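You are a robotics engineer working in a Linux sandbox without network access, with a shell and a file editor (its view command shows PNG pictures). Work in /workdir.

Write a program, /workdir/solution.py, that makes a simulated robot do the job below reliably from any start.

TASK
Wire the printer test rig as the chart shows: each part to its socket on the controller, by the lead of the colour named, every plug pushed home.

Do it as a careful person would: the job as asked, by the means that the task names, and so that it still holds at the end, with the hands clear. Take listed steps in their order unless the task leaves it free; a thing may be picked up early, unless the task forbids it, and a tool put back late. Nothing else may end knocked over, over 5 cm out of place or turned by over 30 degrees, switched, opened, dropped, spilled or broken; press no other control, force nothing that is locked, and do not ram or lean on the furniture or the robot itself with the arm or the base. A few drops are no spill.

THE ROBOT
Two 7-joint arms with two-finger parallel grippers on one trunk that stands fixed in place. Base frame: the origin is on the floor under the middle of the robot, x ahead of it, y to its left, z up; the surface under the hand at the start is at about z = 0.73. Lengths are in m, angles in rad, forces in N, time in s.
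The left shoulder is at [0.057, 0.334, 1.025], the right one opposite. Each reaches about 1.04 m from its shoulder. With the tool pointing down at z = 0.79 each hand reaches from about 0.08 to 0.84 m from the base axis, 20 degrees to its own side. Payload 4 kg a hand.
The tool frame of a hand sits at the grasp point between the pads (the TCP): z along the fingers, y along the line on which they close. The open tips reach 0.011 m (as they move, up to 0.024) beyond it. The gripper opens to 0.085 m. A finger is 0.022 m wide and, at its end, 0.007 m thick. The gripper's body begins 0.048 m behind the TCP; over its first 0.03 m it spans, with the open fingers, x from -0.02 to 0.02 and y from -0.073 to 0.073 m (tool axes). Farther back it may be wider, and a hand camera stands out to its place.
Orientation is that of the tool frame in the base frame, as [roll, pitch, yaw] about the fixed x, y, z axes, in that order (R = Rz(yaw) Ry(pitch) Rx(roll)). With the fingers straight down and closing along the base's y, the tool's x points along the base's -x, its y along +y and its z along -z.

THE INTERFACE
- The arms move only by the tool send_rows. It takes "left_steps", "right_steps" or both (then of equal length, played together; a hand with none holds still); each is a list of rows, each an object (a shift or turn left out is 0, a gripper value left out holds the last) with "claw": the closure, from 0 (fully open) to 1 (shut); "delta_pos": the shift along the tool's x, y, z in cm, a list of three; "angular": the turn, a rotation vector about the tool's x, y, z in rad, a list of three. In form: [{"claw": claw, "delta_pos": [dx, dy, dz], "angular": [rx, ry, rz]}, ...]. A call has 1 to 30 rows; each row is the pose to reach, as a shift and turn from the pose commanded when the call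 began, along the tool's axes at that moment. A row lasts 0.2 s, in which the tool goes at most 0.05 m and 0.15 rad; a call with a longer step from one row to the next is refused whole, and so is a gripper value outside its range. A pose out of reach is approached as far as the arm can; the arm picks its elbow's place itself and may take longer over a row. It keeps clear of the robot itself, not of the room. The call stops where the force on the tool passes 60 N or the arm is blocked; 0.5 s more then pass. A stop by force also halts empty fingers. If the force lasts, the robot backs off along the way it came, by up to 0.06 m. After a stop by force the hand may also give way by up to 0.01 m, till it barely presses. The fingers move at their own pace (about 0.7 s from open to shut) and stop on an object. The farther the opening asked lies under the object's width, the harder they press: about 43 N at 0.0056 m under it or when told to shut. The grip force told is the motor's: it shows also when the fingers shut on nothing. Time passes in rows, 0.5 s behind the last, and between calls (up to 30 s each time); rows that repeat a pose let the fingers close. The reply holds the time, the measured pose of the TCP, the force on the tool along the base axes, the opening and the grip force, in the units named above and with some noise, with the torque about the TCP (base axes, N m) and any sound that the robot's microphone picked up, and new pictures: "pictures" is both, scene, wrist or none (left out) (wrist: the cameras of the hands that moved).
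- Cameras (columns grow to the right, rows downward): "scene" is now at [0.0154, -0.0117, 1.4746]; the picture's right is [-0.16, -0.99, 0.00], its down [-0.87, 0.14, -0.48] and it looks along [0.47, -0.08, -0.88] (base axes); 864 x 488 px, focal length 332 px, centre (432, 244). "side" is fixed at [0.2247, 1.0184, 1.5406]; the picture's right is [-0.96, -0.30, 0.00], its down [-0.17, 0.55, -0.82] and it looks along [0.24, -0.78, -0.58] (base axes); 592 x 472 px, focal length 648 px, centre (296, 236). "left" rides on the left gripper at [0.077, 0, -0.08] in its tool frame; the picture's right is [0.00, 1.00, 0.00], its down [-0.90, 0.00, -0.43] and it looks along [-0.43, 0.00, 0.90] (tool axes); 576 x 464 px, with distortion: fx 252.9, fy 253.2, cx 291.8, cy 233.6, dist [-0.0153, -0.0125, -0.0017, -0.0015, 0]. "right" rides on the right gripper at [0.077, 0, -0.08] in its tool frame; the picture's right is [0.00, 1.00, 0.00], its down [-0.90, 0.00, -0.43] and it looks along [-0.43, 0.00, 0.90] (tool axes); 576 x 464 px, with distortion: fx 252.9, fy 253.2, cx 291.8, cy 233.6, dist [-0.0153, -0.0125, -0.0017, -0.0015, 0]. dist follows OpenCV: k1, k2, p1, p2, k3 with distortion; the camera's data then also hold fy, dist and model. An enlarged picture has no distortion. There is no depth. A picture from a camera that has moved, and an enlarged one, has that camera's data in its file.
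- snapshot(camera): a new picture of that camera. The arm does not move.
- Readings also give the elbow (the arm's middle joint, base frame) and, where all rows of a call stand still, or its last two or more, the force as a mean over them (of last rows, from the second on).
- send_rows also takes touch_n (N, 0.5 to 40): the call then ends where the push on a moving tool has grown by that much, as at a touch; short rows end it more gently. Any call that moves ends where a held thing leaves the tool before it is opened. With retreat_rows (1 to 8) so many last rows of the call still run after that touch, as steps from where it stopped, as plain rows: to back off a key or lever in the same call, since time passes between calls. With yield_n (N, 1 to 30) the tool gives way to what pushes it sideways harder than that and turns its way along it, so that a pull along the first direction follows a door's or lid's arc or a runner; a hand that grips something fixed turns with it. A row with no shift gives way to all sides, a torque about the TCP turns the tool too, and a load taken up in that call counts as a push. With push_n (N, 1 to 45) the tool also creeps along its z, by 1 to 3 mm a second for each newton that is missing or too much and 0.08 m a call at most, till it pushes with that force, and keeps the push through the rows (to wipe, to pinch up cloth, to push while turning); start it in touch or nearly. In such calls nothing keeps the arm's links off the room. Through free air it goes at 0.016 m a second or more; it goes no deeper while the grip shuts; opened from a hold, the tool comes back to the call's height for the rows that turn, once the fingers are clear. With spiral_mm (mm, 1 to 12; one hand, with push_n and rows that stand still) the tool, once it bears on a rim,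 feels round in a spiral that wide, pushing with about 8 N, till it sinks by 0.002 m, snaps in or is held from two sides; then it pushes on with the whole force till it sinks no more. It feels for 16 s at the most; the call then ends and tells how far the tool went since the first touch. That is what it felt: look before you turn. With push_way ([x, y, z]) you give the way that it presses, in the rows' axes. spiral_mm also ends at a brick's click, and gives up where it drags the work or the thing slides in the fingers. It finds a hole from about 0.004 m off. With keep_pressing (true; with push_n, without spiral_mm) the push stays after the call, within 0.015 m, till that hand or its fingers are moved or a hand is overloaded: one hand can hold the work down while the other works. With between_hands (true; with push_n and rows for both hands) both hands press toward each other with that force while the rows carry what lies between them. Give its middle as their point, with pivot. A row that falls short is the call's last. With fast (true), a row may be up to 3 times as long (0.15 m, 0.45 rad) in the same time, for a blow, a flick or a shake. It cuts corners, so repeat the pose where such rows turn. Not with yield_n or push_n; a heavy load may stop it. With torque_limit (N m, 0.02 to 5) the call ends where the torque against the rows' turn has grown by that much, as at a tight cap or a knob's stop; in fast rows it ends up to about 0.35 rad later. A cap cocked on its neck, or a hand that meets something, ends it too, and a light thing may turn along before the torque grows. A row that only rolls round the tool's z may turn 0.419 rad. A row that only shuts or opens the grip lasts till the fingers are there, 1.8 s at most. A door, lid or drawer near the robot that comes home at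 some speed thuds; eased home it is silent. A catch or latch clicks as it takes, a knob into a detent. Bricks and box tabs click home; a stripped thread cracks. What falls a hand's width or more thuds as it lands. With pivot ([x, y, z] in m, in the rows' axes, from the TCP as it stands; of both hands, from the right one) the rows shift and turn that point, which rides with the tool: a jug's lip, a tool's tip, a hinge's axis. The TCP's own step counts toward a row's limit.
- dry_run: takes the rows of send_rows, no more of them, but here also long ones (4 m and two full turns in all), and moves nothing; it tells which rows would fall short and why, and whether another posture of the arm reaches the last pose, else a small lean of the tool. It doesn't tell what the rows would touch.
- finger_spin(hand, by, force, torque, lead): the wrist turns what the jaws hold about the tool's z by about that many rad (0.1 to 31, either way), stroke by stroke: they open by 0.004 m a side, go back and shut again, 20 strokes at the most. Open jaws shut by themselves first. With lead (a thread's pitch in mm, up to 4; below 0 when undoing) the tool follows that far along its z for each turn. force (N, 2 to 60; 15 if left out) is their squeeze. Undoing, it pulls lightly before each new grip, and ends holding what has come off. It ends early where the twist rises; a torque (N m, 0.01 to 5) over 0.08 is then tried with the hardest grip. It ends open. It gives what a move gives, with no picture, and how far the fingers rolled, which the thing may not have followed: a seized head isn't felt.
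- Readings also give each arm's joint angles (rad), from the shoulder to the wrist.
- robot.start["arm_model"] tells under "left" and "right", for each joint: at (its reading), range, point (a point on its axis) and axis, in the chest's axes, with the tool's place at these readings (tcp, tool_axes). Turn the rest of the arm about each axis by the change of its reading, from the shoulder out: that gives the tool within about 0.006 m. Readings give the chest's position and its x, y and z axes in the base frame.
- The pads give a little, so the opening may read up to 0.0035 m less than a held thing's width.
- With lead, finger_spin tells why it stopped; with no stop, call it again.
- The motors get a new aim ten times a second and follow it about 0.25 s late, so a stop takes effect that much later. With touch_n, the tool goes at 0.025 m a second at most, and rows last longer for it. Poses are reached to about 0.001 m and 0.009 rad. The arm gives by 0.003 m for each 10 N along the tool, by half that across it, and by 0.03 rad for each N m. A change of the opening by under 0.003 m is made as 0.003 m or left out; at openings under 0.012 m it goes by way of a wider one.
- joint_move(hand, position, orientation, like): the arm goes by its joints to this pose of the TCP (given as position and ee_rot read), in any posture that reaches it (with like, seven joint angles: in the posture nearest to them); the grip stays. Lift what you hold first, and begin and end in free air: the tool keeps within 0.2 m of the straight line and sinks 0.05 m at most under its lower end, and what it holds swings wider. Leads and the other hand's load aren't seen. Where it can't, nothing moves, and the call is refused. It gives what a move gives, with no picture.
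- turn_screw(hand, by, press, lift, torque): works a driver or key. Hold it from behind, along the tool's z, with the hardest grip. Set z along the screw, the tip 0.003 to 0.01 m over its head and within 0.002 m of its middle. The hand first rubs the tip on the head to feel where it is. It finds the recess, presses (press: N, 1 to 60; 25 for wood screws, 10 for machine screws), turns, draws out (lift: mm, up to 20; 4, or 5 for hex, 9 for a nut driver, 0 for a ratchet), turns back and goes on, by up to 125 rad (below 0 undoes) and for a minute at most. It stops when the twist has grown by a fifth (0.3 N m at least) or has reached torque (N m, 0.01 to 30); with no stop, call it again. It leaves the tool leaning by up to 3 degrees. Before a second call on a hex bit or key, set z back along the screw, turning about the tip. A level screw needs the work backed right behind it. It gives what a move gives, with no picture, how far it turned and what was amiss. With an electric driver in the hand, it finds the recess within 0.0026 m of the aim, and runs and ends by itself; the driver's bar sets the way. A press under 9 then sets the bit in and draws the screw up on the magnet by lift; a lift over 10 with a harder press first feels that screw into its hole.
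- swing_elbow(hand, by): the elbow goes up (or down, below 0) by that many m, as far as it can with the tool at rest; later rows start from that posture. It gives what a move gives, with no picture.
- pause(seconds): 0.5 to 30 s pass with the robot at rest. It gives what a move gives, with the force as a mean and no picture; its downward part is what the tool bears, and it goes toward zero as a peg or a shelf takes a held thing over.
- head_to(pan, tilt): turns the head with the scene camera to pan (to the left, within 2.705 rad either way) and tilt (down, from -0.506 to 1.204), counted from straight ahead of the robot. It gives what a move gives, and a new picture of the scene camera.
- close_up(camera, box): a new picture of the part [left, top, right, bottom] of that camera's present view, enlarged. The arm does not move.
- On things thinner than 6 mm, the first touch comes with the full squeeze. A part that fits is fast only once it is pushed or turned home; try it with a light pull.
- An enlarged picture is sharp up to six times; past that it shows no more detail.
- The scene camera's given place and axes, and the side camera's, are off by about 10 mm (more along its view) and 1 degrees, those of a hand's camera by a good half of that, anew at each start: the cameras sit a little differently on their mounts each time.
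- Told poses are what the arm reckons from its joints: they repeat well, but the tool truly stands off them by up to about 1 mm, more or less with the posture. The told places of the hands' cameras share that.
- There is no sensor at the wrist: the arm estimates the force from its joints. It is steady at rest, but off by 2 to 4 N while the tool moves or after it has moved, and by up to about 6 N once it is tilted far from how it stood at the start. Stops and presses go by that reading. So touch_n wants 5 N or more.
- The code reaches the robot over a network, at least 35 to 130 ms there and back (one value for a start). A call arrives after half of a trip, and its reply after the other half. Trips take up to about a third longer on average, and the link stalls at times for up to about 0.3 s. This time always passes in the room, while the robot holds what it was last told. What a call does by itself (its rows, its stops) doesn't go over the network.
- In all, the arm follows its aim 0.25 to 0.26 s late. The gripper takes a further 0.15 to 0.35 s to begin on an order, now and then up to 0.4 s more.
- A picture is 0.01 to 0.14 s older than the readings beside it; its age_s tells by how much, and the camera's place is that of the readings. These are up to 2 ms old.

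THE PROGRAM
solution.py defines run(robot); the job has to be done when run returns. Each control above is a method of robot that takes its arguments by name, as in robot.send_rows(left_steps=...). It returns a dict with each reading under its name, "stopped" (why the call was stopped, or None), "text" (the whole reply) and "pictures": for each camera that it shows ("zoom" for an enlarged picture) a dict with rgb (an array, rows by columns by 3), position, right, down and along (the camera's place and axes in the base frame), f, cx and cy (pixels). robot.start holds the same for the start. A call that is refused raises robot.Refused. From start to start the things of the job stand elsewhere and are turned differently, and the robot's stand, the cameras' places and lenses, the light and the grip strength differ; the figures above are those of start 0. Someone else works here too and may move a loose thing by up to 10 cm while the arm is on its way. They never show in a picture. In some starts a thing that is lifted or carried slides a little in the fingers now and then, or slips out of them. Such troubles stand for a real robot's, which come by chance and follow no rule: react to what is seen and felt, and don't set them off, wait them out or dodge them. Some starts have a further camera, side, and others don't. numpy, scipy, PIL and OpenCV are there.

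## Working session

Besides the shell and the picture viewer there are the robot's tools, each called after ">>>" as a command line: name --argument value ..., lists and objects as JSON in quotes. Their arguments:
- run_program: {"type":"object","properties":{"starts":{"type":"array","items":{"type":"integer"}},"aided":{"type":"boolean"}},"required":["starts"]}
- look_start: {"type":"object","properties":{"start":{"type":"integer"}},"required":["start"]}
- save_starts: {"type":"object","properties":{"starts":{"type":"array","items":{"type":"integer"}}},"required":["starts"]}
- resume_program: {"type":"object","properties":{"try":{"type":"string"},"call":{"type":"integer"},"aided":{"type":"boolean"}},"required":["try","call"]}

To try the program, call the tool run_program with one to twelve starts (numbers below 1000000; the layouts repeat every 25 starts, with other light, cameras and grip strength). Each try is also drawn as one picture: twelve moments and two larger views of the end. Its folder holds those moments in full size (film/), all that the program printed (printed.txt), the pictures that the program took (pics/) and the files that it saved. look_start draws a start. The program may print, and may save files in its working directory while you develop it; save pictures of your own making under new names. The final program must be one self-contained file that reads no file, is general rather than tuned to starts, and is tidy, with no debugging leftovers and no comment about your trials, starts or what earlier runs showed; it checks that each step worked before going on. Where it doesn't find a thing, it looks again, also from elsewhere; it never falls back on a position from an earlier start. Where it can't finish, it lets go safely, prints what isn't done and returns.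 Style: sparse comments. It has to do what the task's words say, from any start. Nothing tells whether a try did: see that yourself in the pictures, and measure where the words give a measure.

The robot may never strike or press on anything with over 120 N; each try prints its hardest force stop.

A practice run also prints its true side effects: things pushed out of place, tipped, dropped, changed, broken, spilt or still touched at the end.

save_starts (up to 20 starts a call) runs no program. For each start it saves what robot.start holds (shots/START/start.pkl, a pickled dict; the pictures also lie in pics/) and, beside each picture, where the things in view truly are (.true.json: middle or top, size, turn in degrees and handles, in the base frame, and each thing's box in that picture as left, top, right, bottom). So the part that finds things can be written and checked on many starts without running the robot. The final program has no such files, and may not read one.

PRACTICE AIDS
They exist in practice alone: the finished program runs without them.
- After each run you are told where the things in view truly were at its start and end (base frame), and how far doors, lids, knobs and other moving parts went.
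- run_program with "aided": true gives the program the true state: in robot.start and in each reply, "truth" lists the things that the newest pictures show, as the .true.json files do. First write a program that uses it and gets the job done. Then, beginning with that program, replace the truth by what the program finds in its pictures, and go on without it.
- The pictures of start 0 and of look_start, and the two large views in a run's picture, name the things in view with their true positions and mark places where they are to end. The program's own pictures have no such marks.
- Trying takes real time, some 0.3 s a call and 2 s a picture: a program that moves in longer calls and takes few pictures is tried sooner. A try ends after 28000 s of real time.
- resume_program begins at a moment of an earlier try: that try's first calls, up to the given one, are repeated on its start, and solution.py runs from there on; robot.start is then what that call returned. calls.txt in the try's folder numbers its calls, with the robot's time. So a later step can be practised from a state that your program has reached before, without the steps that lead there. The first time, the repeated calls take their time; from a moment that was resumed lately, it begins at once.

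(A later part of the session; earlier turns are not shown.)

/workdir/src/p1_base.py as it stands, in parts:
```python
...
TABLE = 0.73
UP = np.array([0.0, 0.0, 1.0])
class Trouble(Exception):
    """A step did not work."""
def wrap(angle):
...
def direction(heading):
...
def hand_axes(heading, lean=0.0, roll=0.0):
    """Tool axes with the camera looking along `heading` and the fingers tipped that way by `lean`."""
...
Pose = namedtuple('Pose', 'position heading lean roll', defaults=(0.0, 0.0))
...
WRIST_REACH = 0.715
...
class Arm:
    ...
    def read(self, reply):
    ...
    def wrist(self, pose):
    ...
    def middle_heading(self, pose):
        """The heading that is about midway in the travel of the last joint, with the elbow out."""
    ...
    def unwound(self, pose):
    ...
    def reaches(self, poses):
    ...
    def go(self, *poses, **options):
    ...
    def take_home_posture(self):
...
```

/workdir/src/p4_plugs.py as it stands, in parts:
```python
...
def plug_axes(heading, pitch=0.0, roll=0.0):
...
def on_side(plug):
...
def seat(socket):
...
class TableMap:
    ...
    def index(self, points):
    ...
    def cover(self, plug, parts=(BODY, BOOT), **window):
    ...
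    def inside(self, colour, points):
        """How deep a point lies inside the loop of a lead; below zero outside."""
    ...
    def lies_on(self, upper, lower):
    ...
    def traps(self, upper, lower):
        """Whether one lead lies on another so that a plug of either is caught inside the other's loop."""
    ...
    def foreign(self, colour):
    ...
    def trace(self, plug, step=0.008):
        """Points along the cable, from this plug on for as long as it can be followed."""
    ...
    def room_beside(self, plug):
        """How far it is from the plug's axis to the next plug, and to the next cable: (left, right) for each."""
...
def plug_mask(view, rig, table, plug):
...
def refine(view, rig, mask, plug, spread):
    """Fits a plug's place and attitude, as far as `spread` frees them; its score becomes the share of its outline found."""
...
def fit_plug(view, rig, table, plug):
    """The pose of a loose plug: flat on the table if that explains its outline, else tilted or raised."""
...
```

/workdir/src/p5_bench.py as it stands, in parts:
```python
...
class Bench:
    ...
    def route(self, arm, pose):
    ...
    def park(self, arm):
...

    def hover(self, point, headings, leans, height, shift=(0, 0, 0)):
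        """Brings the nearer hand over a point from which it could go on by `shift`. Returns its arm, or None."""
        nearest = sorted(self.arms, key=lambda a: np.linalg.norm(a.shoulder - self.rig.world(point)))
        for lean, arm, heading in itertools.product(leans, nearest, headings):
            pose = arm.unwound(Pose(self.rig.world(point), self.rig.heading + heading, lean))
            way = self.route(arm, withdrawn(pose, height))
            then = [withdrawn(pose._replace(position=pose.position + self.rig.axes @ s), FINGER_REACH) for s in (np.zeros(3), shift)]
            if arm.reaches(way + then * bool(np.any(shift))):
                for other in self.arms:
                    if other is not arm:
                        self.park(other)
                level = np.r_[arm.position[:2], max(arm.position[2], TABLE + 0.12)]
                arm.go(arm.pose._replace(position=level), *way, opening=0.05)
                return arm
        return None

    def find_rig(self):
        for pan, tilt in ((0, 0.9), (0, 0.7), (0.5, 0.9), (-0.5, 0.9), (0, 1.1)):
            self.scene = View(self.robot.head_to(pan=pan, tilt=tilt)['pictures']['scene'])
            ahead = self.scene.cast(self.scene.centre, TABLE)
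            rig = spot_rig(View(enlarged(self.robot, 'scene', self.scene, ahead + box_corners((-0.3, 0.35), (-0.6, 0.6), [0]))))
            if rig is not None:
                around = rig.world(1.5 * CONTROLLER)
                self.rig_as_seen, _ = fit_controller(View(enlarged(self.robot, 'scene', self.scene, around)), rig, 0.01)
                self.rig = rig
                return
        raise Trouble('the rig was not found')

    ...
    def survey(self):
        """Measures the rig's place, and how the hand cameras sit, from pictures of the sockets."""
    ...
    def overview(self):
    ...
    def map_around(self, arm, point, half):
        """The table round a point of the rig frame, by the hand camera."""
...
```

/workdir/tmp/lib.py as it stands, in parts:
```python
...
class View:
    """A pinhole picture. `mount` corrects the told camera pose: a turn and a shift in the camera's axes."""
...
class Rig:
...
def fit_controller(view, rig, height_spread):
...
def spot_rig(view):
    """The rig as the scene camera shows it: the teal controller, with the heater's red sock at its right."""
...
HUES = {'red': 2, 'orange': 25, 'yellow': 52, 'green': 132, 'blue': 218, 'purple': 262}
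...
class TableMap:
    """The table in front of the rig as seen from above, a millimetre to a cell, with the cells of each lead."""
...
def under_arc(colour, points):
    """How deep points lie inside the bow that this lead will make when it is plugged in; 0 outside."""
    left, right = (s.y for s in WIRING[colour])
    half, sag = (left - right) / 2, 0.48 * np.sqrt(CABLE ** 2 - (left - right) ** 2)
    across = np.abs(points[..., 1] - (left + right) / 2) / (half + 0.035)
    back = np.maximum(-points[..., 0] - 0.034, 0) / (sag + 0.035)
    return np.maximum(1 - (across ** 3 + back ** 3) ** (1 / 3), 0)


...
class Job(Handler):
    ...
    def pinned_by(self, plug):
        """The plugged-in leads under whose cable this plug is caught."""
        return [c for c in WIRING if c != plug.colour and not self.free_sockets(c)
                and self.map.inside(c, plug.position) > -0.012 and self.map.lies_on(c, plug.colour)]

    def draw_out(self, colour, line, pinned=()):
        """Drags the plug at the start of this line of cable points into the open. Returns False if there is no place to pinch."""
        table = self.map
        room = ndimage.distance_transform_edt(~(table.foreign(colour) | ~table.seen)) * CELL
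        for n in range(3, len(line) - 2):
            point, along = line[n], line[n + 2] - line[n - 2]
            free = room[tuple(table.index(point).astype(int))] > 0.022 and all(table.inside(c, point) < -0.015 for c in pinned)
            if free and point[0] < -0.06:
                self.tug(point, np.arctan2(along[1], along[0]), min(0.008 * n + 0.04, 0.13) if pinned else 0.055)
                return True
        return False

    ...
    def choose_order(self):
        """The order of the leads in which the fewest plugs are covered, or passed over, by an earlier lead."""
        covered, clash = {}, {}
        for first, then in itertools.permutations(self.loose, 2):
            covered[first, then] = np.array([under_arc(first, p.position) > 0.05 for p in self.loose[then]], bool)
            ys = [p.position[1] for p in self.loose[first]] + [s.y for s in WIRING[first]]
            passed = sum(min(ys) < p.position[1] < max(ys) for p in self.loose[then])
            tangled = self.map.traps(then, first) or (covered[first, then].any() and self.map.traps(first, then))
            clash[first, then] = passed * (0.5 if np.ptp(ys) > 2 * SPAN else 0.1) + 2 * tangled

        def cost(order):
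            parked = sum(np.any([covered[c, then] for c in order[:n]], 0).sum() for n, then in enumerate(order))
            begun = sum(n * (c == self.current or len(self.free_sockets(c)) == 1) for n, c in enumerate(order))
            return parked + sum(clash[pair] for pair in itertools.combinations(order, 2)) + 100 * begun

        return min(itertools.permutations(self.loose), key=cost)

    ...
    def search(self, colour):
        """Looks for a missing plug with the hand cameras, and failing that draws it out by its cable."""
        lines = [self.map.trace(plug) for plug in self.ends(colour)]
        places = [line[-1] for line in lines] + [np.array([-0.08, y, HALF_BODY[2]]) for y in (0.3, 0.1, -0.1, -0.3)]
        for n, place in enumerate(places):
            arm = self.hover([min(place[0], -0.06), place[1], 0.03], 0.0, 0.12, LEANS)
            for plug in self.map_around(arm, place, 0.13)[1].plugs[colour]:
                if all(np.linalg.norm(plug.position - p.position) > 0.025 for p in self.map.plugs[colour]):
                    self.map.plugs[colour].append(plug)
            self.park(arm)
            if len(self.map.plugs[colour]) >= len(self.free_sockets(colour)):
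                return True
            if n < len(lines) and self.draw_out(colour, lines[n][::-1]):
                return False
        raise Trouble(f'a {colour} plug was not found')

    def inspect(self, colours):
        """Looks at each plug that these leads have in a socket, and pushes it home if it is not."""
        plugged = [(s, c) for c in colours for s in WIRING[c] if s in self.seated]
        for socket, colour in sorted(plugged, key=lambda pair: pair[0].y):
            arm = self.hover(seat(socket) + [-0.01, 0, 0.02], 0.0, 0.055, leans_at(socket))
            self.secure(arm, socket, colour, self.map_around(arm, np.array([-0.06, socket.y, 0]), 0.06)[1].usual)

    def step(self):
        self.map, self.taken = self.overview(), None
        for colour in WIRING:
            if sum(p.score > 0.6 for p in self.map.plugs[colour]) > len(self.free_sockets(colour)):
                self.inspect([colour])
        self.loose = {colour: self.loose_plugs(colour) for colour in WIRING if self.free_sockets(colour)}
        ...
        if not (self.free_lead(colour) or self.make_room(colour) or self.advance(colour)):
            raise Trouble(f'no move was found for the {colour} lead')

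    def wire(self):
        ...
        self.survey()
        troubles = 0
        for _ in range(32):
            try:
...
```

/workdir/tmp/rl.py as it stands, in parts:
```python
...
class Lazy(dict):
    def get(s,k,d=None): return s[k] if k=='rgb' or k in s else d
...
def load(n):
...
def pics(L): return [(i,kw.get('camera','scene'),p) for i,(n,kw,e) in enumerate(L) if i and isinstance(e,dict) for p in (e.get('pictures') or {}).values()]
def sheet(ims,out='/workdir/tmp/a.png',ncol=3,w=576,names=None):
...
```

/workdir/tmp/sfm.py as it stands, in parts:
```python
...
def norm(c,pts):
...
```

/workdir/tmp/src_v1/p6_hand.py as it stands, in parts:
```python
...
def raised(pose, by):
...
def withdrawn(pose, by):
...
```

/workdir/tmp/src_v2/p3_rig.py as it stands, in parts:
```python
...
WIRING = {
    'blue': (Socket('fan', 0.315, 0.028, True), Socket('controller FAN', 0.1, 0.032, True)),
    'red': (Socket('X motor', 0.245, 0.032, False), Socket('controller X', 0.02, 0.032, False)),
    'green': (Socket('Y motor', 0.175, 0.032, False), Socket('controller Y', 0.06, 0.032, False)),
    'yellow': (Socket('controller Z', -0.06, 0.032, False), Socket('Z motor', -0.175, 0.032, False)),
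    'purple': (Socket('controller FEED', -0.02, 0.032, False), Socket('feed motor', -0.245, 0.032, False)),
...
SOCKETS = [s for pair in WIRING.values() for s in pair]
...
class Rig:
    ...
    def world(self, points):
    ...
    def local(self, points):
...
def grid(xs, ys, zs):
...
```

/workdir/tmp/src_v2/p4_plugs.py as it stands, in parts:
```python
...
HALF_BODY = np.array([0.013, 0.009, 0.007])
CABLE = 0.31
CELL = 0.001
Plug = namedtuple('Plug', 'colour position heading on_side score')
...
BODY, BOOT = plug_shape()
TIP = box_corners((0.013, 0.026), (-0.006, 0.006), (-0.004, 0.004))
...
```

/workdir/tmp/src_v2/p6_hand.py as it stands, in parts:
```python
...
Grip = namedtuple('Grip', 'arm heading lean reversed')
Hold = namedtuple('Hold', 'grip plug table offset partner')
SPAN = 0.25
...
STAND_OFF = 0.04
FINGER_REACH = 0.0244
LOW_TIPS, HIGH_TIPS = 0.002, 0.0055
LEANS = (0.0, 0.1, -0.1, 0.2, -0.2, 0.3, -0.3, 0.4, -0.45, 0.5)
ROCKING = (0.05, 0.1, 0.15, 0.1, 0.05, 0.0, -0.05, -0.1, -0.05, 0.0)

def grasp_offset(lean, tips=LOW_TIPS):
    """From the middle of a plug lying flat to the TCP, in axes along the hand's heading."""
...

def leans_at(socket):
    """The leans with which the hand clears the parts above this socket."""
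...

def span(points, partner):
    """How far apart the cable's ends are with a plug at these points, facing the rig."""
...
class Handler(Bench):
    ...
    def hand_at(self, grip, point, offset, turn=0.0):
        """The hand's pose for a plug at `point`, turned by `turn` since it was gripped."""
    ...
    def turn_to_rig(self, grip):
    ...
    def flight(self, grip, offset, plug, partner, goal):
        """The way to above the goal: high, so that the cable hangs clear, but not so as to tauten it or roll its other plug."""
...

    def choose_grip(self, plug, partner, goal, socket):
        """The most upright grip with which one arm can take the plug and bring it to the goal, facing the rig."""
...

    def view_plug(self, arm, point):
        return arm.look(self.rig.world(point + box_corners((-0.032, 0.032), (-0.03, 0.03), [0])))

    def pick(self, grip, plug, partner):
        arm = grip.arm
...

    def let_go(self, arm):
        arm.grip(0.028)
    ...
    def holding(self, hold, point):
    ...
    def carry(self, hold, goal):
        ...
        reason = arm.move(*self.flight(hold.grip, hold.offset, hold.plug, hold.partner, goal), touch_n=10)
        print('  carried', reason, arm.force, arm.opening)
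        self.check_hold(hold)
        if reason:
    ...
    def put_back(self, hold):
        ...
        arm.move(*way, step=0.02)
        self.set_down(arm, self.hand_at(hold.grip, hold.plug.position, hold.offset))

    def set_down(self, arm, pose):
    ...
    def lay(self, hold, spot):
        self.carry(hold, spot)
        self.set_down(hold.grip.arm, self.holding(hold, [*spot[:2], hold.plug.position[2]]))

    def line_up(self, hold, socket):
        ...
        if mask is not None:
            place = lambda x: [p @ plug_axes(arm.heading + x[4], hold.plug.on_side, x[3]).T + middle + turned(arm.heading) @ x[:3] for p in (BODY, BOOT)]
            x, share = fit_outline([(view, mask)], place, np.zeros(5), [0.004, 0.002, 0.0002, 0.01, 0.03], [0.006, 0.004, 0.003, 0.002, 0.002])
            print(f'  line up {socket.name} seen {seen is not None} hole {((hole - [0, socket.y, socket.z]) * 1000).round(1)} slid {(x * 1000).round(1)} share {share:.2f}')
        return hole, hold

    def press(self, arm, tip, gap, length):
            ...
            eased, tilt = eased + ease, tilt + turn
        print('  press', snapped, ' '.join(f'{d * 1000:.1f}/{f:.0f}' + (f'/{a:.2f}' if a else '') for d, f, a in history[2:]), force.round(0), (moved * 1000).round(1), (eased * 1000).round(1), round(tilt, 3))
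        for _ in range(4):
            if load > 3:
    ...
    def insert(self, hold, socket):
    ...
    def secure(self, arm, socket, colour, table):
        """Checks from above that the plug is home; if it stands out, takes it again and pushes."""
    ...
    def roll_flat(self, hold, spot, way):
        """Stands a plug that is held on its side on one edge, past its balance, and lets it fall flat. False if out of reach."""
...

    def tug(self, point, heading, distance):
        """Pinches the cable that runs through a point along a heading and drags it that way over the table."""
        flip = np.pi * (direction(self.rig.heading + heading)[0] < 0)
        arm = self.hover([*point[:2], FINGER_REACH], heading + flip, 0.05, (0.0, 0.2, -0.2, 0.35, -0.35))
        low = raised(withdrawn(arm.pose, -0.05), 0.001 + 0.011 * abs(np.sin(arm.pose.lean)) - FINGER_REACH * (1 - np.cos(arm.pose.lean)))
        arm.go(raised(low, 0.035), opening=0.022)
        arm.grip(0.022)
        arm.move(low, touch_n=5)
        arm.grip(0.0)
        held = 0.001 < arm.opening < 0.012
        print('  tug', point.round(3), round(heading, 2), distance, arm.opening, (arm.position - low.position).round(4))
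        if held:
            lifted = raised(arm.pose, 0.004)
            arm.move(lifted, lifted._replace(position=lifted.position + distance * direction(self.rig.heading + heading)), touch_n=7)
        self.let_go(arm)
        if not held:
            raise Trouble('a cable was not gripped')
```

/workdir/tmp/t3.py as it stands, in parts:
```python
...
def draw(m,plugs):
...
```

```bash
cd /workdir && python3 - <<'E'
s=open('src/p5_bench.py').read()
a=s.index('    def hover('); b=s.index('    def find_rig(')
s=s[:a]+'''    def attitudes(self, point, headings, leans):
        """Ways to have a hand at a point of the rig frame, as (arm, pose), the nearer arm first."""
        place = self.rig.world(point)
        nearest = sorted(self.arms, key=lambda arm: np.linalg.norm(arm.shoulder - place))
        return [(arm, arm.unwound(Pose(place, self.rig.heading + heading, lean)))
                for lean, arm, heading in itertools.product(leans, nearest, headings)]

    def approach(self, arm, first, *rest):
        """Brings the hand to the first pose, provided that it can go on through the rest."""
        if not arm.reaches([*self.route(arm, first), *rest]):
            return False
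        for other in self.arms:
            if other is not arm:
                self.park(other)
        level = np.r_[arm.position[:2], max(arm.position[2], TABLE + 0.12)]
        arm.go(arm.pose._replace(position=level), *self.route(arm, first), opening=0.05)
        return True

    def hover(self, point, leans, height):
        for arm, pose in self.attitudes(point, [0.0], leans):
            if self.approach(arm, withdrawn(pose, height)):
                return arm
        raise Trouble('no arm reaches a place on the table')

'''+s[b:]
open('src/p5_bench.py','w').write(s)

s=open('src/p6_hand.py').read()
def sub(a,b):
    global s
    assert s.count(a)==1,(a,s.count(a))
    s=s.replace(a,b)
def between(a,b,new):
    global s
    i=s.index(a); k=s.index(b,i) if b else len(s)
    s=s[:i]+new+s[k:]
sub("FINGER_REACH = 0.0244\n","")
sub("LEANS = (0.0, 0.1, -0.1, 0.2, -0.2, 0.3, -0.3, 0.4, -0.45, 0.5)\n","LEANS = (0.0, 0.1, -0.1, 0.2, -0.2, 0.3, -0.3, 0.45, -0.45, 0.6, -0.6, -0.8)\nTWISTS = (0.0, 0.2, -0.2, 0.38, -0.38, np.pi)\nHAND_BULGES = np.array([[-0.04, 0, -0.09], [0.1, 0, -0.08]])\n")
between("def leans_at(","def span(",'''def least_lean(socket):
    """The hand has to lean at least so far back to clear the parts above this socket."""
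    return 0.1 if socket.name == 'heater' else 0.0 if socket.name == 'feed motor' else -0.2


def leans_at(socket):
    return [lean for lean in LEANS if lean >= least_lean(socket)]


''')
between("    def choose_grip(","    def view_plug(",'''    def strain(self, grip, points):
        """How awkward it is, in moves, to have a plug on the table at these points in this grip."""
        arm, pose = grip.arm, self.hand_at(grip, points, grasp_offset(grip.lean))
        stretch = np.max([np.linalg.norm(arm.wrist(p), axis=-1) for p in (pose, withdrawn(pose, 0.085), raised(pose, 0.055))], 0)
        cramp = np.abs(grip.heading - arm.middle_heading(pose))
        cost = 8 * np.maximum(stretch - 0.68, 0) + np.maximum(cramp - 2.7, 0) + 0.05 * stretch + max(grip.lean, -1.5 * grip.lean) / 3
        return np.where((stretch < WRIST_REACH) & (cramp < 3.3), cost, np.inf)

    def overhang(self, grip, points):
        """A cost for how far the hand or its camera would then stand out over the rig."""
        pose = self.hand_at(grip, points, grasp_offset(grip.lean))
        bulge = np.max(HAND_BULGES @ hand_axes(*pose[1:]).T @ self.rig.axes[:, 0])
        return 30 * np.maximum(self.rig.local(pose.position)[..., 0] + bulge, 0)

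    def grips(self, plug):
        """The ways to take this plug, as (cost, grip)."""
        found = []
        for twist in TWISTS:
            for arm, pose in self.attitudes(plug.position, [plug.heading + twist], LEANS):
                grip = Grip(arm, pose.heading, pose.lean, twist > 1)
                found.append((self.strain(grip, plug.position) + self.overhang(grip, plug.position) + min(abs(twist), 0.6), grip))
        return [pair for pair in found if np.isfinite(pair[0])]

    def way_to(self, goal, grip, offset, plug, partner):
        end = self.hand_at(grip, goal + [0.01 * (goal[2] > 0.02), 0, 0], offset, self.turn_to_rig(grip))
        return self.flight(grip, offset, plug, partner, goal) + [end]

    def can_take(self, grip, plug, partner, goal):
        offset = grasp_offset(grip.lean)
        take = self.hand_at(grip, plug.position, offset)
        return grip.arm.reaches([*self.route(grip.arm, withdrawn(take, 0.085)), take, *self.way_to(goal, grip, offset, plug, partner)])

    def can_bring(self, hold, goal):
        return hold.grip.arm.reaches(self.way_to(goal, hold.grip, hold.offset, hold.plug, hold.partner))

    def sight(self, grip, plug):
        """Hovers over the plug and makes sure that it still lies where it was seen."""
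        arm = grip.arm
        hover = withdrawn(self.hand_at(grip, plug.position, grasp_offset(grip.lean)), 0.085)
        arm.go(*self.route(arm, hover), opening=0.085)
        view, near = self.map_around(arm, plug.position, 0.11)
        same = [p for p in near.plugs[plug.colour] if np.linalg.norm(p.position - plug.position) < 0.022]
        if not same:
            raise Trouble(f'the {plug.colour} plug is not where it was seen')
        table = near.table[tuple(near.index(same[0].position).astype(int))]
        fitted = max((fit_plug(view, self.rig, table, same[0]._replace(heading=h)) for h in (same[0].heading, plug.heading)), key=lambda p: p.score)
        if abs(wrap(fitted.heading - plug.heading)) > 0.6:
            raise Trouble(f'the {plug.colour} plug has turned')
        return fitted, table, near

''')
between("    def pick(","    def let_go(",'''    def matched(self, grip, twist, plug):
        """The grip adjusted to how the plug really lies, as far as the arm can follow."""
        square = grip._replace(heading=grip.heading + wrap(self.rig.heading + plug.heading + twist - grip.heading))
        level = square._replace(lean=grip.lean - plug.pitch * np.cos(twist))
        for choice in (level, square):
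            take = self.hand_at(choice, plug.position, grasp_offset(choice.lean))
            if grip.arm.reaches([raised(take, 0.04), take]):
                return choice
        return grip

    def pick(self, grip, plug, partner):
        arm, twist = grip.arm, wrap(grip.heading - self.rig.heading - plug.heading)
        plug, table, near = self.sight(grip, plug)
        arm.go(raised(self.hand_at(grip, plug.position, grasp_offset(grip.lean)), 0.04))
        plug = fit_plug(self.view_plug(arm, plug.position), self.rig, table, plug)
        to_plugs, to_cables = near.room_beside(plug)
        print(f'  pick {plug.colour} {plug.position.round(3)} h {plug.heading:.2f} p {plug.pitch:.2f} r {plug.roll:.2f} score {plug.score:.2f} room {to_plugs.round(3)} {to_cables.round(3)} {arm.side} lean {grip.lean} twist {twist:.2f}')  # DBG
        if plug.score < 0.45:
            raise Trouble(f'the {plug.colour} plug was not made out')
        grip = self.matched(grip, twist, plug)
        width = np.ptp(BODY @ plug_axes(self.rig.heading + plug.heading - grip.heading, *plug[3:5])[1]) + 0.002 * abs(twist)
        opening = np.clip(2 * (min(to_plugs.min(), to_cables.min()) - 0.0095), width + 0.007, width + 0.013)
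        tips = 0.007 if on_side(plug) else HIGH_TIPS if to_cables.min() < opening / 2 + 0.008 else LOW_TIPS
        take = self.hand_at(grip, plug.position, grasp_offset(grip.lean, tips))
        arm.go(raised(take, 0.022), opening=opening)
        arm.grip(opening)
        if arm.move(take, touch_n=6) and arm.position[2] > take.position[2] + 0.003:
            arm.move(raised(take, 0.04))
            raise Trouble(f'the fingers met something beside the {plug.colour} plug')
        arm.grip(0.0)
        return self.confirm_hold(grip, plug, partner, table)

    def confirm_hold(self, grip, plug, partner, table):
        """Measures the plug between the shut fingers. The hold's lean and offset are those with which the plug is level."""
        arm, view = grip.arm, self.view_plug(grip.arm, plug.position)
        roll = np.pi / 2 * (arm.opening < 0.016)
        lowest = -np.min(BODY @ plug_axes(0, plug.pitch, roll)[2])
        height = lowest if plug.position[2] < 0.015 else plug.position[2]
        plug = plug._replace(position=np.r_[plug.position[:2], height], roll=roll,
                             heading=wrap(arm.heading - self.rig.heading + np.pi * grip.reversed))
        mask = plug_mask(view, self.rig, table, plug)
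        plug = plug._replace(score=0.0) if mask is None else refine(view, self.rig, mask, plug, [0.01, 0.01, 0, 0.1, 0, 0])
        pitch = -plug.pitch if grip.reversed else plug.pitch
        offset = (arm.position - self.rig.world(plug.position)) @ plug_axes(arm.heading, pitch)
        print(f'  grip open {arm.opening} F {arm.force} offset {(offset * 1000).round(1)} score {plug.score:.2f} dh {wrap(plug.heading + self.rig.heading - arm.heading):.3f}')  # DBG
        if not 0.011 < arm.opening < 0.0205 or plug.score < 0.35:
            self.let_go(arm)
            raise Trouble(f'the {plug.colour} plug was not gripped')
        return Hold(grip._replace(lean=grip.lean + pitch), plug, table, offset, partner)

''')
sub("print('  carried', reason, arm.force, arm.opening)\n","print('  carried', reason, arm.force, arm.opening)  # DBG\n")
sub("self.set_down(arm, self.hand_at(hold.grip, hold.plug.position, hold.offset))","self.set_down(arm, self.hand_at(hold.grip, hold.plug.position, hold.offset))")
sub("self.holding(hold, [*spot[:2], hold.plug.position[2]])","self.holding(hold, [*spot[:2], HALF_BODY[2 - on_side(hold.plug)]])")
sub("plug_axes(arm.heading + x[4], hold.plug.on_side, x[3])","plug_axes(arm.heading + x[4], x[3], hold.plug.roll)")
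sub("share {share:.2f}')\n        return hole, hold","share {share:.2f}')  # DBG\n            if share > 0.6:\n                hold = hold._replace(offset=hold.offset - x[:3])\n        return hole, hold")
sub("round(tilt, 3))\n","round(tilt, 3))  # DBG\n")
between("    def tug(",None,'''    def tug(self, point, heading, distance):
        """Pinches the cable that runs through a point along a heading and drags it that way. False if out of reach."""
        for arm, tips in self.attitudes([*point[:2], 0.001], (heading, heading + np.pi), LEANS[:7]):
            low = raised(withdrawn(tips, FINGER_REACH), 0.011 * abs(np.sin(tips.lean)))
            end = low._replace(position=low.position + distance * direction(self.rig.heading + heading) + 0.004 * UP)
            if self.approach(arm, raised(low, 0.06), low, end, raised(end, 0.05)):
                break
        else:
            return False
        arm.go(raised(low, 0.035), opening=0.022)
        arm.grip(0.022)
        arm.move(low, touch_n=5)
        arm.grip(0.0)
        held = 0.001 < arm.opening < 0.012
        print('  tug', point.round(3), round(heading, 2), distance, arm.opening, (arm.position - low.position).round(4))  # DBG
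        if held:
            arm.move(raised(low, 0.004), end, touch_n=7)
        self.let_go(arm)
        if not held:
            raise Trouble('a cable was not gripped')
        return True
''')
open('src/p6_hand.py','w').write(s)
E
cat > src/p7_plan.py <<'E'


# ---------------------------------------------------------------- the job

SPOTS = grid(np.arange(-0.25, -0.069, 0.02), np.arange(-0.45, 0.451, 0.015), [HALF_BODY[2]]).reshape(-1, 3)
BEND = 0.056

Move = namedtuple('Move', 'cost plug grip goal socket')


def under_arc(colour, points):
    """How deep points lie inside the bow that this lead will make when it is plugged in; 0 outside."""
    left, right = (s.y for s in WIRING[colour])
    half, sag = (left - right) / 2, 0.48 * np.sqrt(CABLE ** 2 - (left - right) ** 2)
    across = np.abs(points[..., 1] - (left + right) / 2) / (half + 0.035)
    back = np.maximum(-points[..., 0] - 0.034, 0) / (sag + 0.035)
    return np.maximum(1 - (across ** 3 + back ** 3) ** (1 / 3), 0)


class Plan:
    """The cheapest moves, of one plug at a time, that bring a lead to where `final(plug, places)` is low.

    The places are the lead's left and right plug as they lie, its two sockets, and the spots on the table.
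    Costs count in moves.
    """

    def __init__(self, job, colour, final):
        self.job, self.colour, self.ends = job, colour, job.ends(colour)
        self.sockets = dict(enumerate(WIRING[colour], 2))
        self.places = np.vstack([[p.position for p in self.ends], [seat(s) for s in WIRING[colour]], SPOTS])
        self.seated = self.places[:, 2] > 0.02
        self.seated[:2] = False
        self.at = [next((n for n, s in self.sockets.items() if np.array_equal(seat(s), p.position)), end)
                   for end, p in enumerate(self.ends)]
        self.grips = [job.grips(p) if self.at[end] == end else [] for end, p in enumerate(self.ends)]
        entry = np.r_[np.inf, np.inf, 0, 0, job.crowding(colour)][:, None]
        self.steps = [(entry + self.pairing(side)).astype(np.float32) for side in (1, -1)]
        left, right = (final(p, self.places) for p in self.ends)
        self.to_go = (left[:, None] + right).astype(np.float32)
        self.idle = self.to_go[tuple(self.at)]
        self.look_ahead()

    def pairing(self, side):
        """The cost of bringing the plug of this side to one place (rows) while its partner is at another (columns)."""
        roots = self.places - 0.021 * np.array([direction(p.heading) for p in self.ends] + [direction(0)] * (len(self.places) - 2))
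        x, y = roots[:, :1], roots[:, 1:2]
        aside = side * (y - y.T)
        length = np.hypot(x - x.T, np.abs(aside) - BEND) + BEND
        plugging, anchored = self.seated[:, None], self.seated[None]
        springy = np.abs(aside) < 0.08
        beside_loose = np.where((length < SPAN) & (aside > 0.054), 0, np.inf)
        beside_seated = np.where((length < SPAN) & ~springy, 0.3 + 5 * np.maximum(length - 0.17, 0), np.inf)
        beside_seated += (aside < 0) * (0.3 if WIRING[self.colour][0].round else 3)
        first_in = np.where((length < SPAN + 0.04) & (aside > 0.02), 0.3 * springy + 5 * np.maximum(length - SPAN, 0), np.inf)
        last_in = np.where(aside == 0, np.inf, 0.2 * (aside < 0))
        cost = np.where(plugging, np.where(anchored, last_in, first_in), np.where(anchored, beside_seated, beside_loose))
        bottom = (x + x.T) / 2 - 0.48 * np.sqrt(np.maximum(CABLE ** 2 - length ** 2, 0)) - 0.025
        for qx, qy, _ in (p.position for c, plugs in self.job.loose.items() if c != self.colour for p in plugs):
            covered = ((y - qy) * (y.T - qy) < 0.001) & (bottom < qx) & (qx < np.maximum(x, x.T))
            cost = cost + 0.4 * (covered & ~plugging)
        return cost

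    def strain(self, grip):
        """The cost of each place for a plug that is brought there in this grip."""
        job, facing = self.job, grip._replace(heading=grip.heading + self.job.turn_to_rig(grip))
        cost = job.strain(facing, np.where(self.seated[:, None], self.places * [0.2, 1, 0.2], self.places))
        cost += np.where(self.seated, 0, job.overhang(facing, self.places))
        for n, socket in self.sockets.items():
            if grip.reversed or grip.lean < least_lean(socket) - 0.03:
                cost[n] = np.inf
        return cost

    def look_ahead(self):
        puts, takes = [], []
        for arm, pose in self.job.attitudes(np.array([-0.1, 0, 0]), [0.0], LEANS):
            puts.append(self.strain(Grip(arm, pose.heading, pose.lean, False)).astype(np.float32))
            takes.append(np.where(self.seated, np.inf, puts[-1]))
            takes[-1][:2] = [min([1.5] + [cost for cost, g in grips if (g.arm, g.lean, g.reversed) == (arm, pose.lean, False)])
                             for grips in self.grips]
        for _ in range(6):
            for step, to_go in zip(self.steps, (self.to_go, self.to_go.T)):
                after = step + to_go
                for put, take in zip(puts, takes):
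                    np.minimum(to_go, 1 + take[:, None] + np.min(put[:, None] + after, 0), out=to_go)

    def options(self, end, grip, cost=0.0, count=1):
        """The best moves of one plug in a given grip, to places that lie well apart."""
        to_go = self.to_go.T if end else self.to_go
        total = 1 + cost + self.strain(grip) + (self.steps[end] + to_go)[:, self.at[1 - end]]
        while count and np.isfinite(total.min()):
            n, count = int(total.argmin()), count - 1
            yield Move(total[n], self.ends[end], grip, self.places[n], self.sockets.get(n))
            total[np.linalg.norm(self.places - self.places[n], axis=1) < 0.03] = np.inf

    def moves(self):
        moves = [m for end, grips in enumerate(self.grips) for cost, grip in grips for m in self.options(end, grip, cost, 2)]
        return sorted((m for m in moves if m.cost < self.idle), key=lambda m: m.cost)


class Job(Handler):
    def __init__(self, robot):
        super().__init__(robot)
        self.map, self.loose, self.order, self.current = None, {}, (), None
        self.taken, self.failed, self.laid = None, [], []

    def free_sockets(self, colour):
        return [s for s in WIRING[colour] if s not in self.seated]

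    def ends(self, colour):
        """The lead's plugs, from its left to its right."""
        plugs = self.loose[colour] + [Plug(colour, seat(s)) for s in WIRING[colour] if s in self.seated]
        facing = sum(direction(p.heading) for p in plugs) if len(self.loose[colour]) == 2 else 0
        return sorted(plugs, key=lambda p: -p.position @ np.cross(UP, facing + direction(0)))

    def failures(self, plug):
        return sum(p.colour == plug.colour and np.linalg.norm(p.position - plug.position) < 0.025 for p in self.failed)

    def pinned_by(self, plug):
        """The plugged-in leads under whose cable this plug is caught."""
        return [c for c in WIRING if c != plug.colour and not self.free_sockets(c)
                and self.map.inside(c, plug.position) > -0.012 and self.map.lies_on(c, plug.colour)]

    def draw_out(self, colour, line, pinned=()):
        """Drags the plug at the start of this line of cable points into the open. Returns False if there is no place to pinch."""
        table = self.map
        room = ndimage.distance_transform_edt(~(table.foreign(colour) | ~table.seen)) * CELL
        for n in range(3, len(line) - 2):
            point, along = line[n], line[n + 2] - line[n - 2]
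            free = room[tuple(table.index(point).astype(int))] > 0.022 and all(table.inside(c, point) < -0.015 for c in pinned)
            distance = min(0.008 * n + 0.04, 0.13) if pinned else 0.055
            if free and point[0] < -0.06 and self.tug(point, np.arctan2(along[1], along[0]), distance):
                return True
        return False

    def crowding(self, colour):
        """A cost for each spot, for what lies on or near it and for having been tried for this lead before."""
        table = self.map
        cables = table.foreign(colour) | ~table.seen
        plugs = sum((table.cover(p, (BODY, TIP, BOOT)) for c, ps in self.loose.items() if c != colour for p in ps), 0 * table.seen) > 0
        at = tuple(np.round(table.index(SPOTS)).astype(int).T)
        cost = sum(0.3 * (np.linalg.norm(SPOTS - spot, axis=1) < 0.025) for c, spot in self.laid if c == colour)
        for cells, back, ahead, side, price in ((cables, 24, 28, 24, 2), (cables, 60, 36, 34, 0.15), (plugs, 40, 36, 32, 3), (plugs, 90, 45, 46, 0.2)):
            hit = cv2.dilate(cells.astype(np.uint8), np.ones((back + ahead + 1, 2 * side + 1)), anchor=(side, back))
            cost = cost + price * hit[at]
        return cost

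    def follow(self, plan):
        """Makes the plan's first move, or frees the plug for it. Returns False if there is none."""
        partner = lambda plug: plan.ends[plug is plan.ends[0]]
        move = next((m for m in plan.moves()[:25] if self.can_take(m.grip, m.plug, partner(m.plug), m.goal)), None)
        if move is None:
            return False
        plug = self.taken = move.plug
        print(f'{plug.colour}: from {plug.position[:2].round(3)} to {move.socket.name if move.socket else move.goal[:2].round(3)} cost {move.cost:.2f} call {self.robot.n} order {"".join(c[0] for c in self.order)}')  # DBG
        pinned, tries = self.pinned_by(plug), self.failures(plug)
        hemmed = pinned or self.map.room_beside(plug)[0].min() < 0.021
        if (tries % 2 == 0 if hemmed else tries % 3 == 2) and self.draw_out(plug.colour, self.map.trace(plug), pinned):
            self.failed.append(plug)
        else:
            hold = self.pick(move.grip, plug, partner(plug))
            self.deliver(hold, plan.options(plug is plan.ends[1], hold.grip, count=8))
        return True

    def deliver(self, hold, moves):
        """Makes the first of these moves that suits the way in which the plug has come to be held."""
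        colour = hold.plug.colour
        for move in moves:
            if on_side(hold.plug) and not WIRING[colour][0].round:
                ways = (1, -1) if len(self.laid) % 2 else (-1, 1)
                if move.socket or not any(self.roll_flat(hold, move.goal, way) for way in ways):
                    continue
            elif not self.can_bring(hold, move.goal):
                continue
            elif move.socket:
                return self.insert(hold, move.socket)
            else:
                self.lay(hold, move.goal)
            return self.laid.append((colour, move.goal))
        self.let_go(hold.grip.arm)
        raise Trouble(f'no place was in reach for the {colour} plug')

    def choose_order(self):
        """The order of the leads in which the fewest plugs are covered, or passed over, by an earlier lead."""
        covered, clash = {}, {}
        for first, then in itertools.permutations(self.loose, 2):
            covered[first, then] = np.array([under_arc(first, p.position) > 0.05 for p in self.loose[then]], bool)
            ys = [p.position[1] for p in self.loose[first]] + [s.y for s in WIRING[first]]
            passed = sum(min(ys) < p.position[1] < max(ys) for p in self.loose[then])
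            tangled = self.map.traps(then, first) or (covered[first, then].any() and self.map.traps(first, then))
            clash[first, then] = passed * (0.5 if np.ptp(ys) > 2 * SPAN else 0.1) + 2 * tangled

        def cost(order):
            parked = sum(np.any([covered[c, then] for c in order[:n]], 0).sum() for n, then in enumerate(order))
            begun = sum(n * (c == self.current or len(self.free_sockets(c)) == 1) for n, c in enumerate(order))
            return parked + sum(clash[pair] for pair in itertools.combinations(order, 2)) + 100 * begun

        return min(itertools.permutations(self.loose), key=cost)

    def shunt(self, colour):
        """Moves a lead off those that it lies on, and away from where those due before it will lie."""
        if len(self.loose[colour]) < 2 or sum(c == colour for c, _ in self.laid) > 5:
            return False
        ys = {c: self.map.cells[self.map.leads[c]][:, 1] for c in self.loose}
        beneath = [c for c in self.loose if c != colour and self.map.traps(colour, c)]

        def final(plug, places):
            cost = np.linalg.norm(places - plug.position, axis=1) + np.where(places[:, 2] > 0.02, np.inf, 0)
            for n, earlier in enumerate(self.order[:self.order.index(colour)]):
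                depth = under_arc(earlier, places)
                cost += (1.2 if n else 4) * (depth > 0.05) + 0.3 * (depth > 0)
            for lower in beneath:
                side = np.sign(ys[colour].mean() - ys[lower].mean())
                cost += 4 * (side * places[:, 1] < np.max(side * ys[lower]) + 0.015)
            return cost

        return self.follow(Plan(self, colour, final))

    def make_room(self, colour):
        """Moves one plug of a lead that lies on this one, or where this one will lie."""
        covered = [c for c in self.order[1:] if any(under_arc(colour, p.position) > 0.05 for p in self.loose[c])
                   and not self.map.traps(colour, c)]
        upper = [c for c in self.order[1:] if any(c != lower and self.map.traps(c, lower) for lower in [colour] + covered)]
        return any(self.shunt(c) for c in upper + covered)

    def advance(self, colour):
        self.current = colour
        return self.follow(Plan(self, colour, lambda _, places: np.where(places[:, 2] > 0.02, 0, np.inf)))

    def search(self, colour):
        """Looks for a missing plug with the hand cameras, and failing that draws it out by its cable."""
        lines = [self.map.trace(plug) for plug in self.ends(colour)]
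        places = [line[-1] for line in lines] + [np.array([-0.08, y, HALF_BODY[2]]) for y in (0.3, 0.1, -0.1, -0.3)]
        for n, place in enumerate(places):
            arm = self.hover([min(place[0], -0.06), place[1], 0.03], LEANS, 0.12)
            for plug in self.map_around(arm, place, 0.13)[1].plugs[colour]:
                if all(np.linalg.norm(plug.position - p.position) > 0.025 for p in self.loose[colour]):
                    self.loose[colour] = [*self.loose[colour], plug][:len(self.free_sockets(colour))]
            self.park(arm)
            if len(self.ends(colour)) == 2:
                return True
            if n < len(lines) and self.draw_out(colour, lines[n][::-1]):
                return False
        raise Trouble(f'a {colour} plug was not found')

    def inspect(self, colours):
        """Looks at each plug that these leads have in a socket, and pushes it home if it is not."""
        plugged = [(s, c) for c in colours for s in WIRING[c] if s in self.seated]
        for socket, colour in sorted(plugged, key=lambda pair: pair[0].y):
            arm = self.hover(seat(socket) + [-0.01, 0, 0.02], leans_at(socket), 0.055)
            self.secure(arm, socket, colour, self.map_around(arm, np.array([-0.06, socket.y, 0]), 0.06)[1].usual)

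    def step(self):
        self.map, self.taken = self.overview(), None
        for colour in WIRING:
            if sum(p.score > 0.6 for p in self.map.plugs[colour]) > len(self.free_sockets(colour)):
                self.inspect([colour])
        self.loose = {c: self.map.plugs[c][:len(self.free_sockets(c))] for c in WIRING if self.free_sockets(c)}
        print('ends', {c: [(*p.position[:2].round(3).tolist(), round(float(p.heading), 1)) for p in e] for c, e in self.loose.items()})  # DBG
        self.order = self.choose_order()
        colour = self.order[0]
        if len(self.ends(colour)) < 2 and not self.search(colour):
            return
        if not (self.make_room(colour) or self.advance(colour)):
            raise Trouble(f'no move was found for the {colour} lead')

    def wire(self):
        for arm in self.arms:
            arm.take_home_posture()
        self.find_rig()
        self.survey()
        troubles = 0
        for _ in range(36):
            try:
                if len(self.seated) == len(SOCKETS):
                    self.inspect(WIRING)
                    break
                self.step()
            except Trouble as trouble:
                troubles += 1
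                self.failed += [self.taken] if self.taken else []
                print('TROUBLE', trouble, 'call', self.robot.n)
                if troubles > 5:
                    break
        self.overview()
        print('seated', len(self.seated), 'troubles', troubles, 'moves', _)


def run(robot):
    Job(robot).wire()
E
tmp/build.sh; cat tmp/t6.py; cat tmp/t3.py | head -30
```

```text
import sys,time; sys.path.insert(0,'/workdir/tmp')
from rl import *; from lib import *
import lib
class R:
    class Refused(Exception): pass
    n=0
    def dry_run(s,**k): return {'text':''}
for s in range(12):
    L=load(f'7_{s}'); P=pics(L); v=View(P[1][2]); rig=spot_rig(v); rig,_=fit_controller(v,rig,0.01)
    r=R(); r.start=L[0][2]; j=Job(r); j.rig=Rig(*rig.origin[:2],rig.heading)
    for a in j.arms: a.position=a.home.position; a.pose=a.home
    j.map=TableMap([View(P[2][2]),View(P[3][2])],rig,(-.38,0),(-.58,.58))
    j.loose={c:j.loose_plugs(c) for c in WIRING}
    t=time.time(); j.order=j.choose_order()
    print(s,round(rig.heading,1),''.join(c[0] for c in j.order),' '.join(f"{c[0]}"+','.join(f"({-p.position[0]*1000:.0f},{p.position[1]*1000:.0f})" for p in j.loose[c]) for c in j.loose), 'room',round(1000*min(j.map.room_beside(p)[0].min() for c in j.loose for p in j.loose[c])))
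import sys,time; sys.path.insert(0,'/workdir/tmp')
from rl import *; from lib import *
COL={'red':(255,0,0),'orange':(255,140,0),'yellow':(255,255,0),'green':(0,200,0),'blue':(0,90,255),'purple':(170,0,255)}
def draw(m,plugs):
    im=np.clip(m.image,0,255).astype(np.uint8); lab=np.zeros(im.shape)
    for c in COL: lab+=m.masks[c][...,None]*COL[c]
    lab[~m.seen]=60; lab=lab.astype(np.uint8)
    for p in plugs:
        a=m.index(p.position)[::-1]; b=m.index(p.position+0.03*direction(p.heading))[::-1]
        cv2.line(lab,tuple(a.astype(int)),tuple(b.astype(int)),(255,255,255),1); cv2.circle(lab,tuple(a.astype(int)),2,(255,255,255),-1)
    return im[::-1,::-1],lab[::-1,::-1]
if __name__=='__main__':
  ims=[]
  for s in range(12):
    L=load(f'7_{s}'); P=pics(L); v=View(P[1][2]); rig=spot_rig(v); rig,_=fit_controller(v,rig,0.01)
    t=time.time(); m=TableMap([View(P[2][2]),View(P[3][2])],rig,(-.36,0),(-.56,.56))
    pl=[p for c in HUES for p in m.plugs[c]]
    print(s,round(time.time()-t,1),' '.join(f"{p.colour[0]}{p.score:.2f}/{np.degrees(np.angle(m.tint[tuple(m.index(p.position).round().astype(int))])):.0f}/{abs(m.tint[tuple(m.index(p.position).round().astype(int))]):.2f}" for p in pl))
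    if s in (1,3,4,6): ims+=draw(m,pl)
  sheet(ims,ncol=2,w=900)
```

```bash
cd /workdir && cat > tmp/t11.py <<'E'
import sys,time,copy; sys.path.insert(0,'/workdir/tmp')
from rl import *; from lib import *
import lib
from t3 import draw
class R:
    class Refused(Exception): pass
    n=0
    def dry_run(s,**k): return {'text':''}
def bez(a,b):
    ra,rb=(p.position-0.021*direction(p.heading) for p in (a,b)); t=np.linspace(0,1,60)[:,None]
    for h in np.arange(0.02,0.3,0.002):
        c=(1-t)**3*ra+3*(1-t)**2*t*(ra-h*direction(a.heading))+3*(1-t)*t*t*(rb-h*direction(b.heading))+t**3*rb
        if np.linalg.norm(np.diff(c,axis=0),axis=1).sum()>0.31: break
    return c
class Sim(Job):
    def overview(s): return s.world
    def pick(s,grip,plug,partner): s.orig=plug; return Hold(grip,plug,None,grasp_offset(grip.lean),partner)
    def tug(s,*a): s.log.append('TUG'); raise Trouble('tug')
    def put(s,hold,new,seated):
        m=s.world; c=new.colour
        m.plugs[c]=[p for p in m.plugs[c][:2] if p is not s.orig]+([] if seated else [new])
        im=np.zeros(m.seen.shape,np.uint8); cv2.polylines(im,[m.index(bez(new,hold.partner))[:,::-1].astype(np.int32)],False,1,5)
        for p in m.plugs[c]: im|=m.cover(p)
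        for o in HUES: m.leads[o]=m.leads[o]&(im==0)
        m.leads[c]=(im>0)&m.seen
        for o in HUES: m.masks[o]=m.leads[o].astype(np.float32)
        s.log.append(f"{c[0]}{hold.grip.arm.side[0].upper()}{hold.grip.lean:g}{'r' if hold.grip.reversed else ''}>"+(seated.name.replace('controller ','c').replace(' motor','m') if seated else f'({-new.position[0]*1000:.0f},{new.position[1]*1000:.0f})'))
        s.ims.append(draw(m,[])[1])
    def lay(s,hold,spot): s.put(hold,Plug(hold.plug.colour,spot),None)
    def insert(s,hold,socket): s.seated.add(socket); s.put(hold,Plug(hold.plug.colour,seat(socket)),socket)
lib.print=lambda *a,**k:None
for s in map(int,sys.argv[1:]):
    L=load(f'7_{s}'); P=pics(L); v=View(P[1][2]); rig=spot_rig(v); rig,_=fit_controller(v,rig,0.01)
    r=R(); r.start=L[0][2]; j=Sim(r); j.rig=Rig(*rig.origin[:2],rig.heading); j.log=[]
    for a in j.arms: a.position=a.home.position; a.pose=a.home
    j.world=TableMap([View(P[2][2]),View(P[3][2])],rig,(-.38,0),(-.58,.58)); j.ims=[draw(j.world,[])[1]]
    t=time.time()
    for k in range(36):
        if len(j.seated)==12: break
        try: j.step()
        except Trouble as e:
            j.log.append(str(e)); j.failed+=[j.taken] if j.taken else []
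            if len(j.failed)>3: break
    print(s,round(rig.heading,1),k,f'{time.time()-t:.0f}s',' '.join(j.log),flush=True)
sheet(j.ims,ncol=4,w=460)
E
(python3 tmp/t11.py 0 4 5 6 7 11 8 > tmp/o1.txt 2>&1 &  python3 tmp/t11.py 2 3 9 10 1 > tmp/o2.txt 2>&1; wait); cat tmp/o1.txt tmp/o2.txt
```

```text
0 0.0 17 7s oL0>(210,90) oL0>(250,300) rL0>Xm rL0.1>cX gL0>Ym gL0.1>cY bL0.1>cFAN bL0.2>fan pR0.2>cFEED pR0>feedm yR0>Zm yR0.1>cZ oL0>(210,210) oL0>(210,-30) oL0>(190,30) oR0.1>cHEAT oR0.1>heater
4 -0.0 19 8s bL0>(150,-15) oL0>(210,315) oL0>(190,210) rL0.1>cX rL0>Xm gL0>Ym gL0>cY bL0>cFAN bL0>fan pR0>feedm pL0.1>cFEED yR0>Zm yR0.1>cZ oL0>(210,135) oL0>(210,195) oL0>(210,-45) oL0>(190,15) oR0.1>cHEAT oR0.1>heater
5 0.0 17 7s oL0>(190,240) oL0>(190,165) rL0>Xm rR0.1>cX pR0>(150,-210) bL0.1>cFAN bL0.45>fan pR0>cFEED pR0>feedm yR0>Zm yR0>cZ oL0>(190,0) oL0>(170,60) oR0>cHEAT oR0.1>heater gL0>Ym gL0.1>cY
6 0.0 17 7s oL0>(190,150) oL0>(190,210) rL0>Xm rR0.2>cX bL0.1>cFAN TUG tug bL0.3>fan pR0.1>cFEED pR0>feedm yR0>Zm yR0.1>cZ oL0>(210,-30) oL0>(190,30) oR0>cHEAT oR0.1>heater gL0>Ym gL0.1>cY
7 0.0 16 6s oL0>(190,225) oL0>(190,165) rR0>cX rL0>Xm bL0.1>cFAN bL0.3>fan pR0>cFEED pR0>feedm yR0>Zm yR0>cZ oR0>(190,-15) oL0>(170,60) oR0>cHEAT oR0.1>heater gL0>Ym gL0.1>cY
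11 -0.0 16 6s oL0>(190,240) oL0>(190,180) rR0.1>cX rL0>Xm gL0>Ym gL0.2>cY bL0.1>cFAN bL0.2>fan pR0>cFEED pR0>feedm yR0>Zm yR0>cZ oL0>(190,0) oL0>(190,60) oR0>cHEAT oR0.1>heater
8 -0.0 17 7s oL0>(190,225) oL0>(190,165) rL0>Xm rR0.1>cX pR0>(150,-210) bR0.2>cFAN bL0.45>fan pR0.1>cFEED pR0>feedm yR0>Zm yR0>cZ oR0>(210,-15) oL0>(170,60) oR0>cHEAT oR0.1>heater gL0.1>Ym gL0.2>cY
2 -3.1 17 7s oR-0.2>(190,180) oR-0.2>(190,240) rL-0.1>cX rR-0.1>Xm gR0>Ym gR0>cY bL-0.1>cFAN bL0>(90,-30) bR-0.2>fan pL0>cFEED pL0>feedm yL0>Zm yL0>cZ oR-0.45>(130,0) oR-0.2>(70,60) oL-0.1>cHEAT oL0.1>heater
3 3.1 19 7s oR-0.1>(170,285) oR-0.2>(190,225) rR0>Xm rL-0.2>cX bL-0.1>cFAN bL-0.1>(90,-30) bR-0.2>fan pL-0.2>(90,-255) pL0>feedm pL-0.2>cFEED yL0>Zm yL0>cZ oR-0.3>(150,45) oR-0.2>(150,105) oL-0.2>cHEAT oL-0.3>(90,-285) oL0.1>heater gR0>Ym gR0>cY
9 -3.1 19 7s oR-0.45>(210,165) oR-0.1>(150,405) rR-0.2>Xm rL-0.2>cX oR-0.45>(250,225) gR-0.2>Ym gR-0.1>cY bL-0.1>cFAN bL-0.1>(90,-30) bR-0.2>fan pL0>cFEED pL0>feedm yL0>Zm yL0>cZ oR-0.45>(150,15) oR-0.45>(210,75) oL-0.2>cHEAT oL-0.6>(90,-285) oL0.1>heater
10 -3.1 22 8s oR0>(70,420) oR-0.1>(90,360) rR-0.2>Xm rR-0.45>(90,150) rR-0.1>cX gR-0.2>Ym gR-0.2>cY bL-0.1>cFAN bR-0.6>(90,285) bR0>fan pL0>cFEED pL0>feedm yL-0.2>Zm yL-0.1>cZ oR-0.2>(150,420) oR-0.45>(210,180) oR-0.3>(170,240) oR-0.45>(130,0) oR-0.45>(190,60) oL-0.2>cHEAT oL-0.6>(90,-285) oL0.1>heater
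1 -3.2 19 7s oR-0.3>(210,270) oR-0.3>(190,180) rR-0.2>Xm rR-0.2>cX gR-0.1>Ym gR0>cY bL-0.1>cFAN bL-0.1>(90,-30) bR-0.2>fan pL0>cFEED pL0>feedm yL-0.2>cZ yL-0.1>Zm oR-0.3>(170,240) oR-0.3>(110,0) oR-0.45>(190,60) oL-0.2>cHEAT oL-0.6>(90,-285) oL0.1>heater
```

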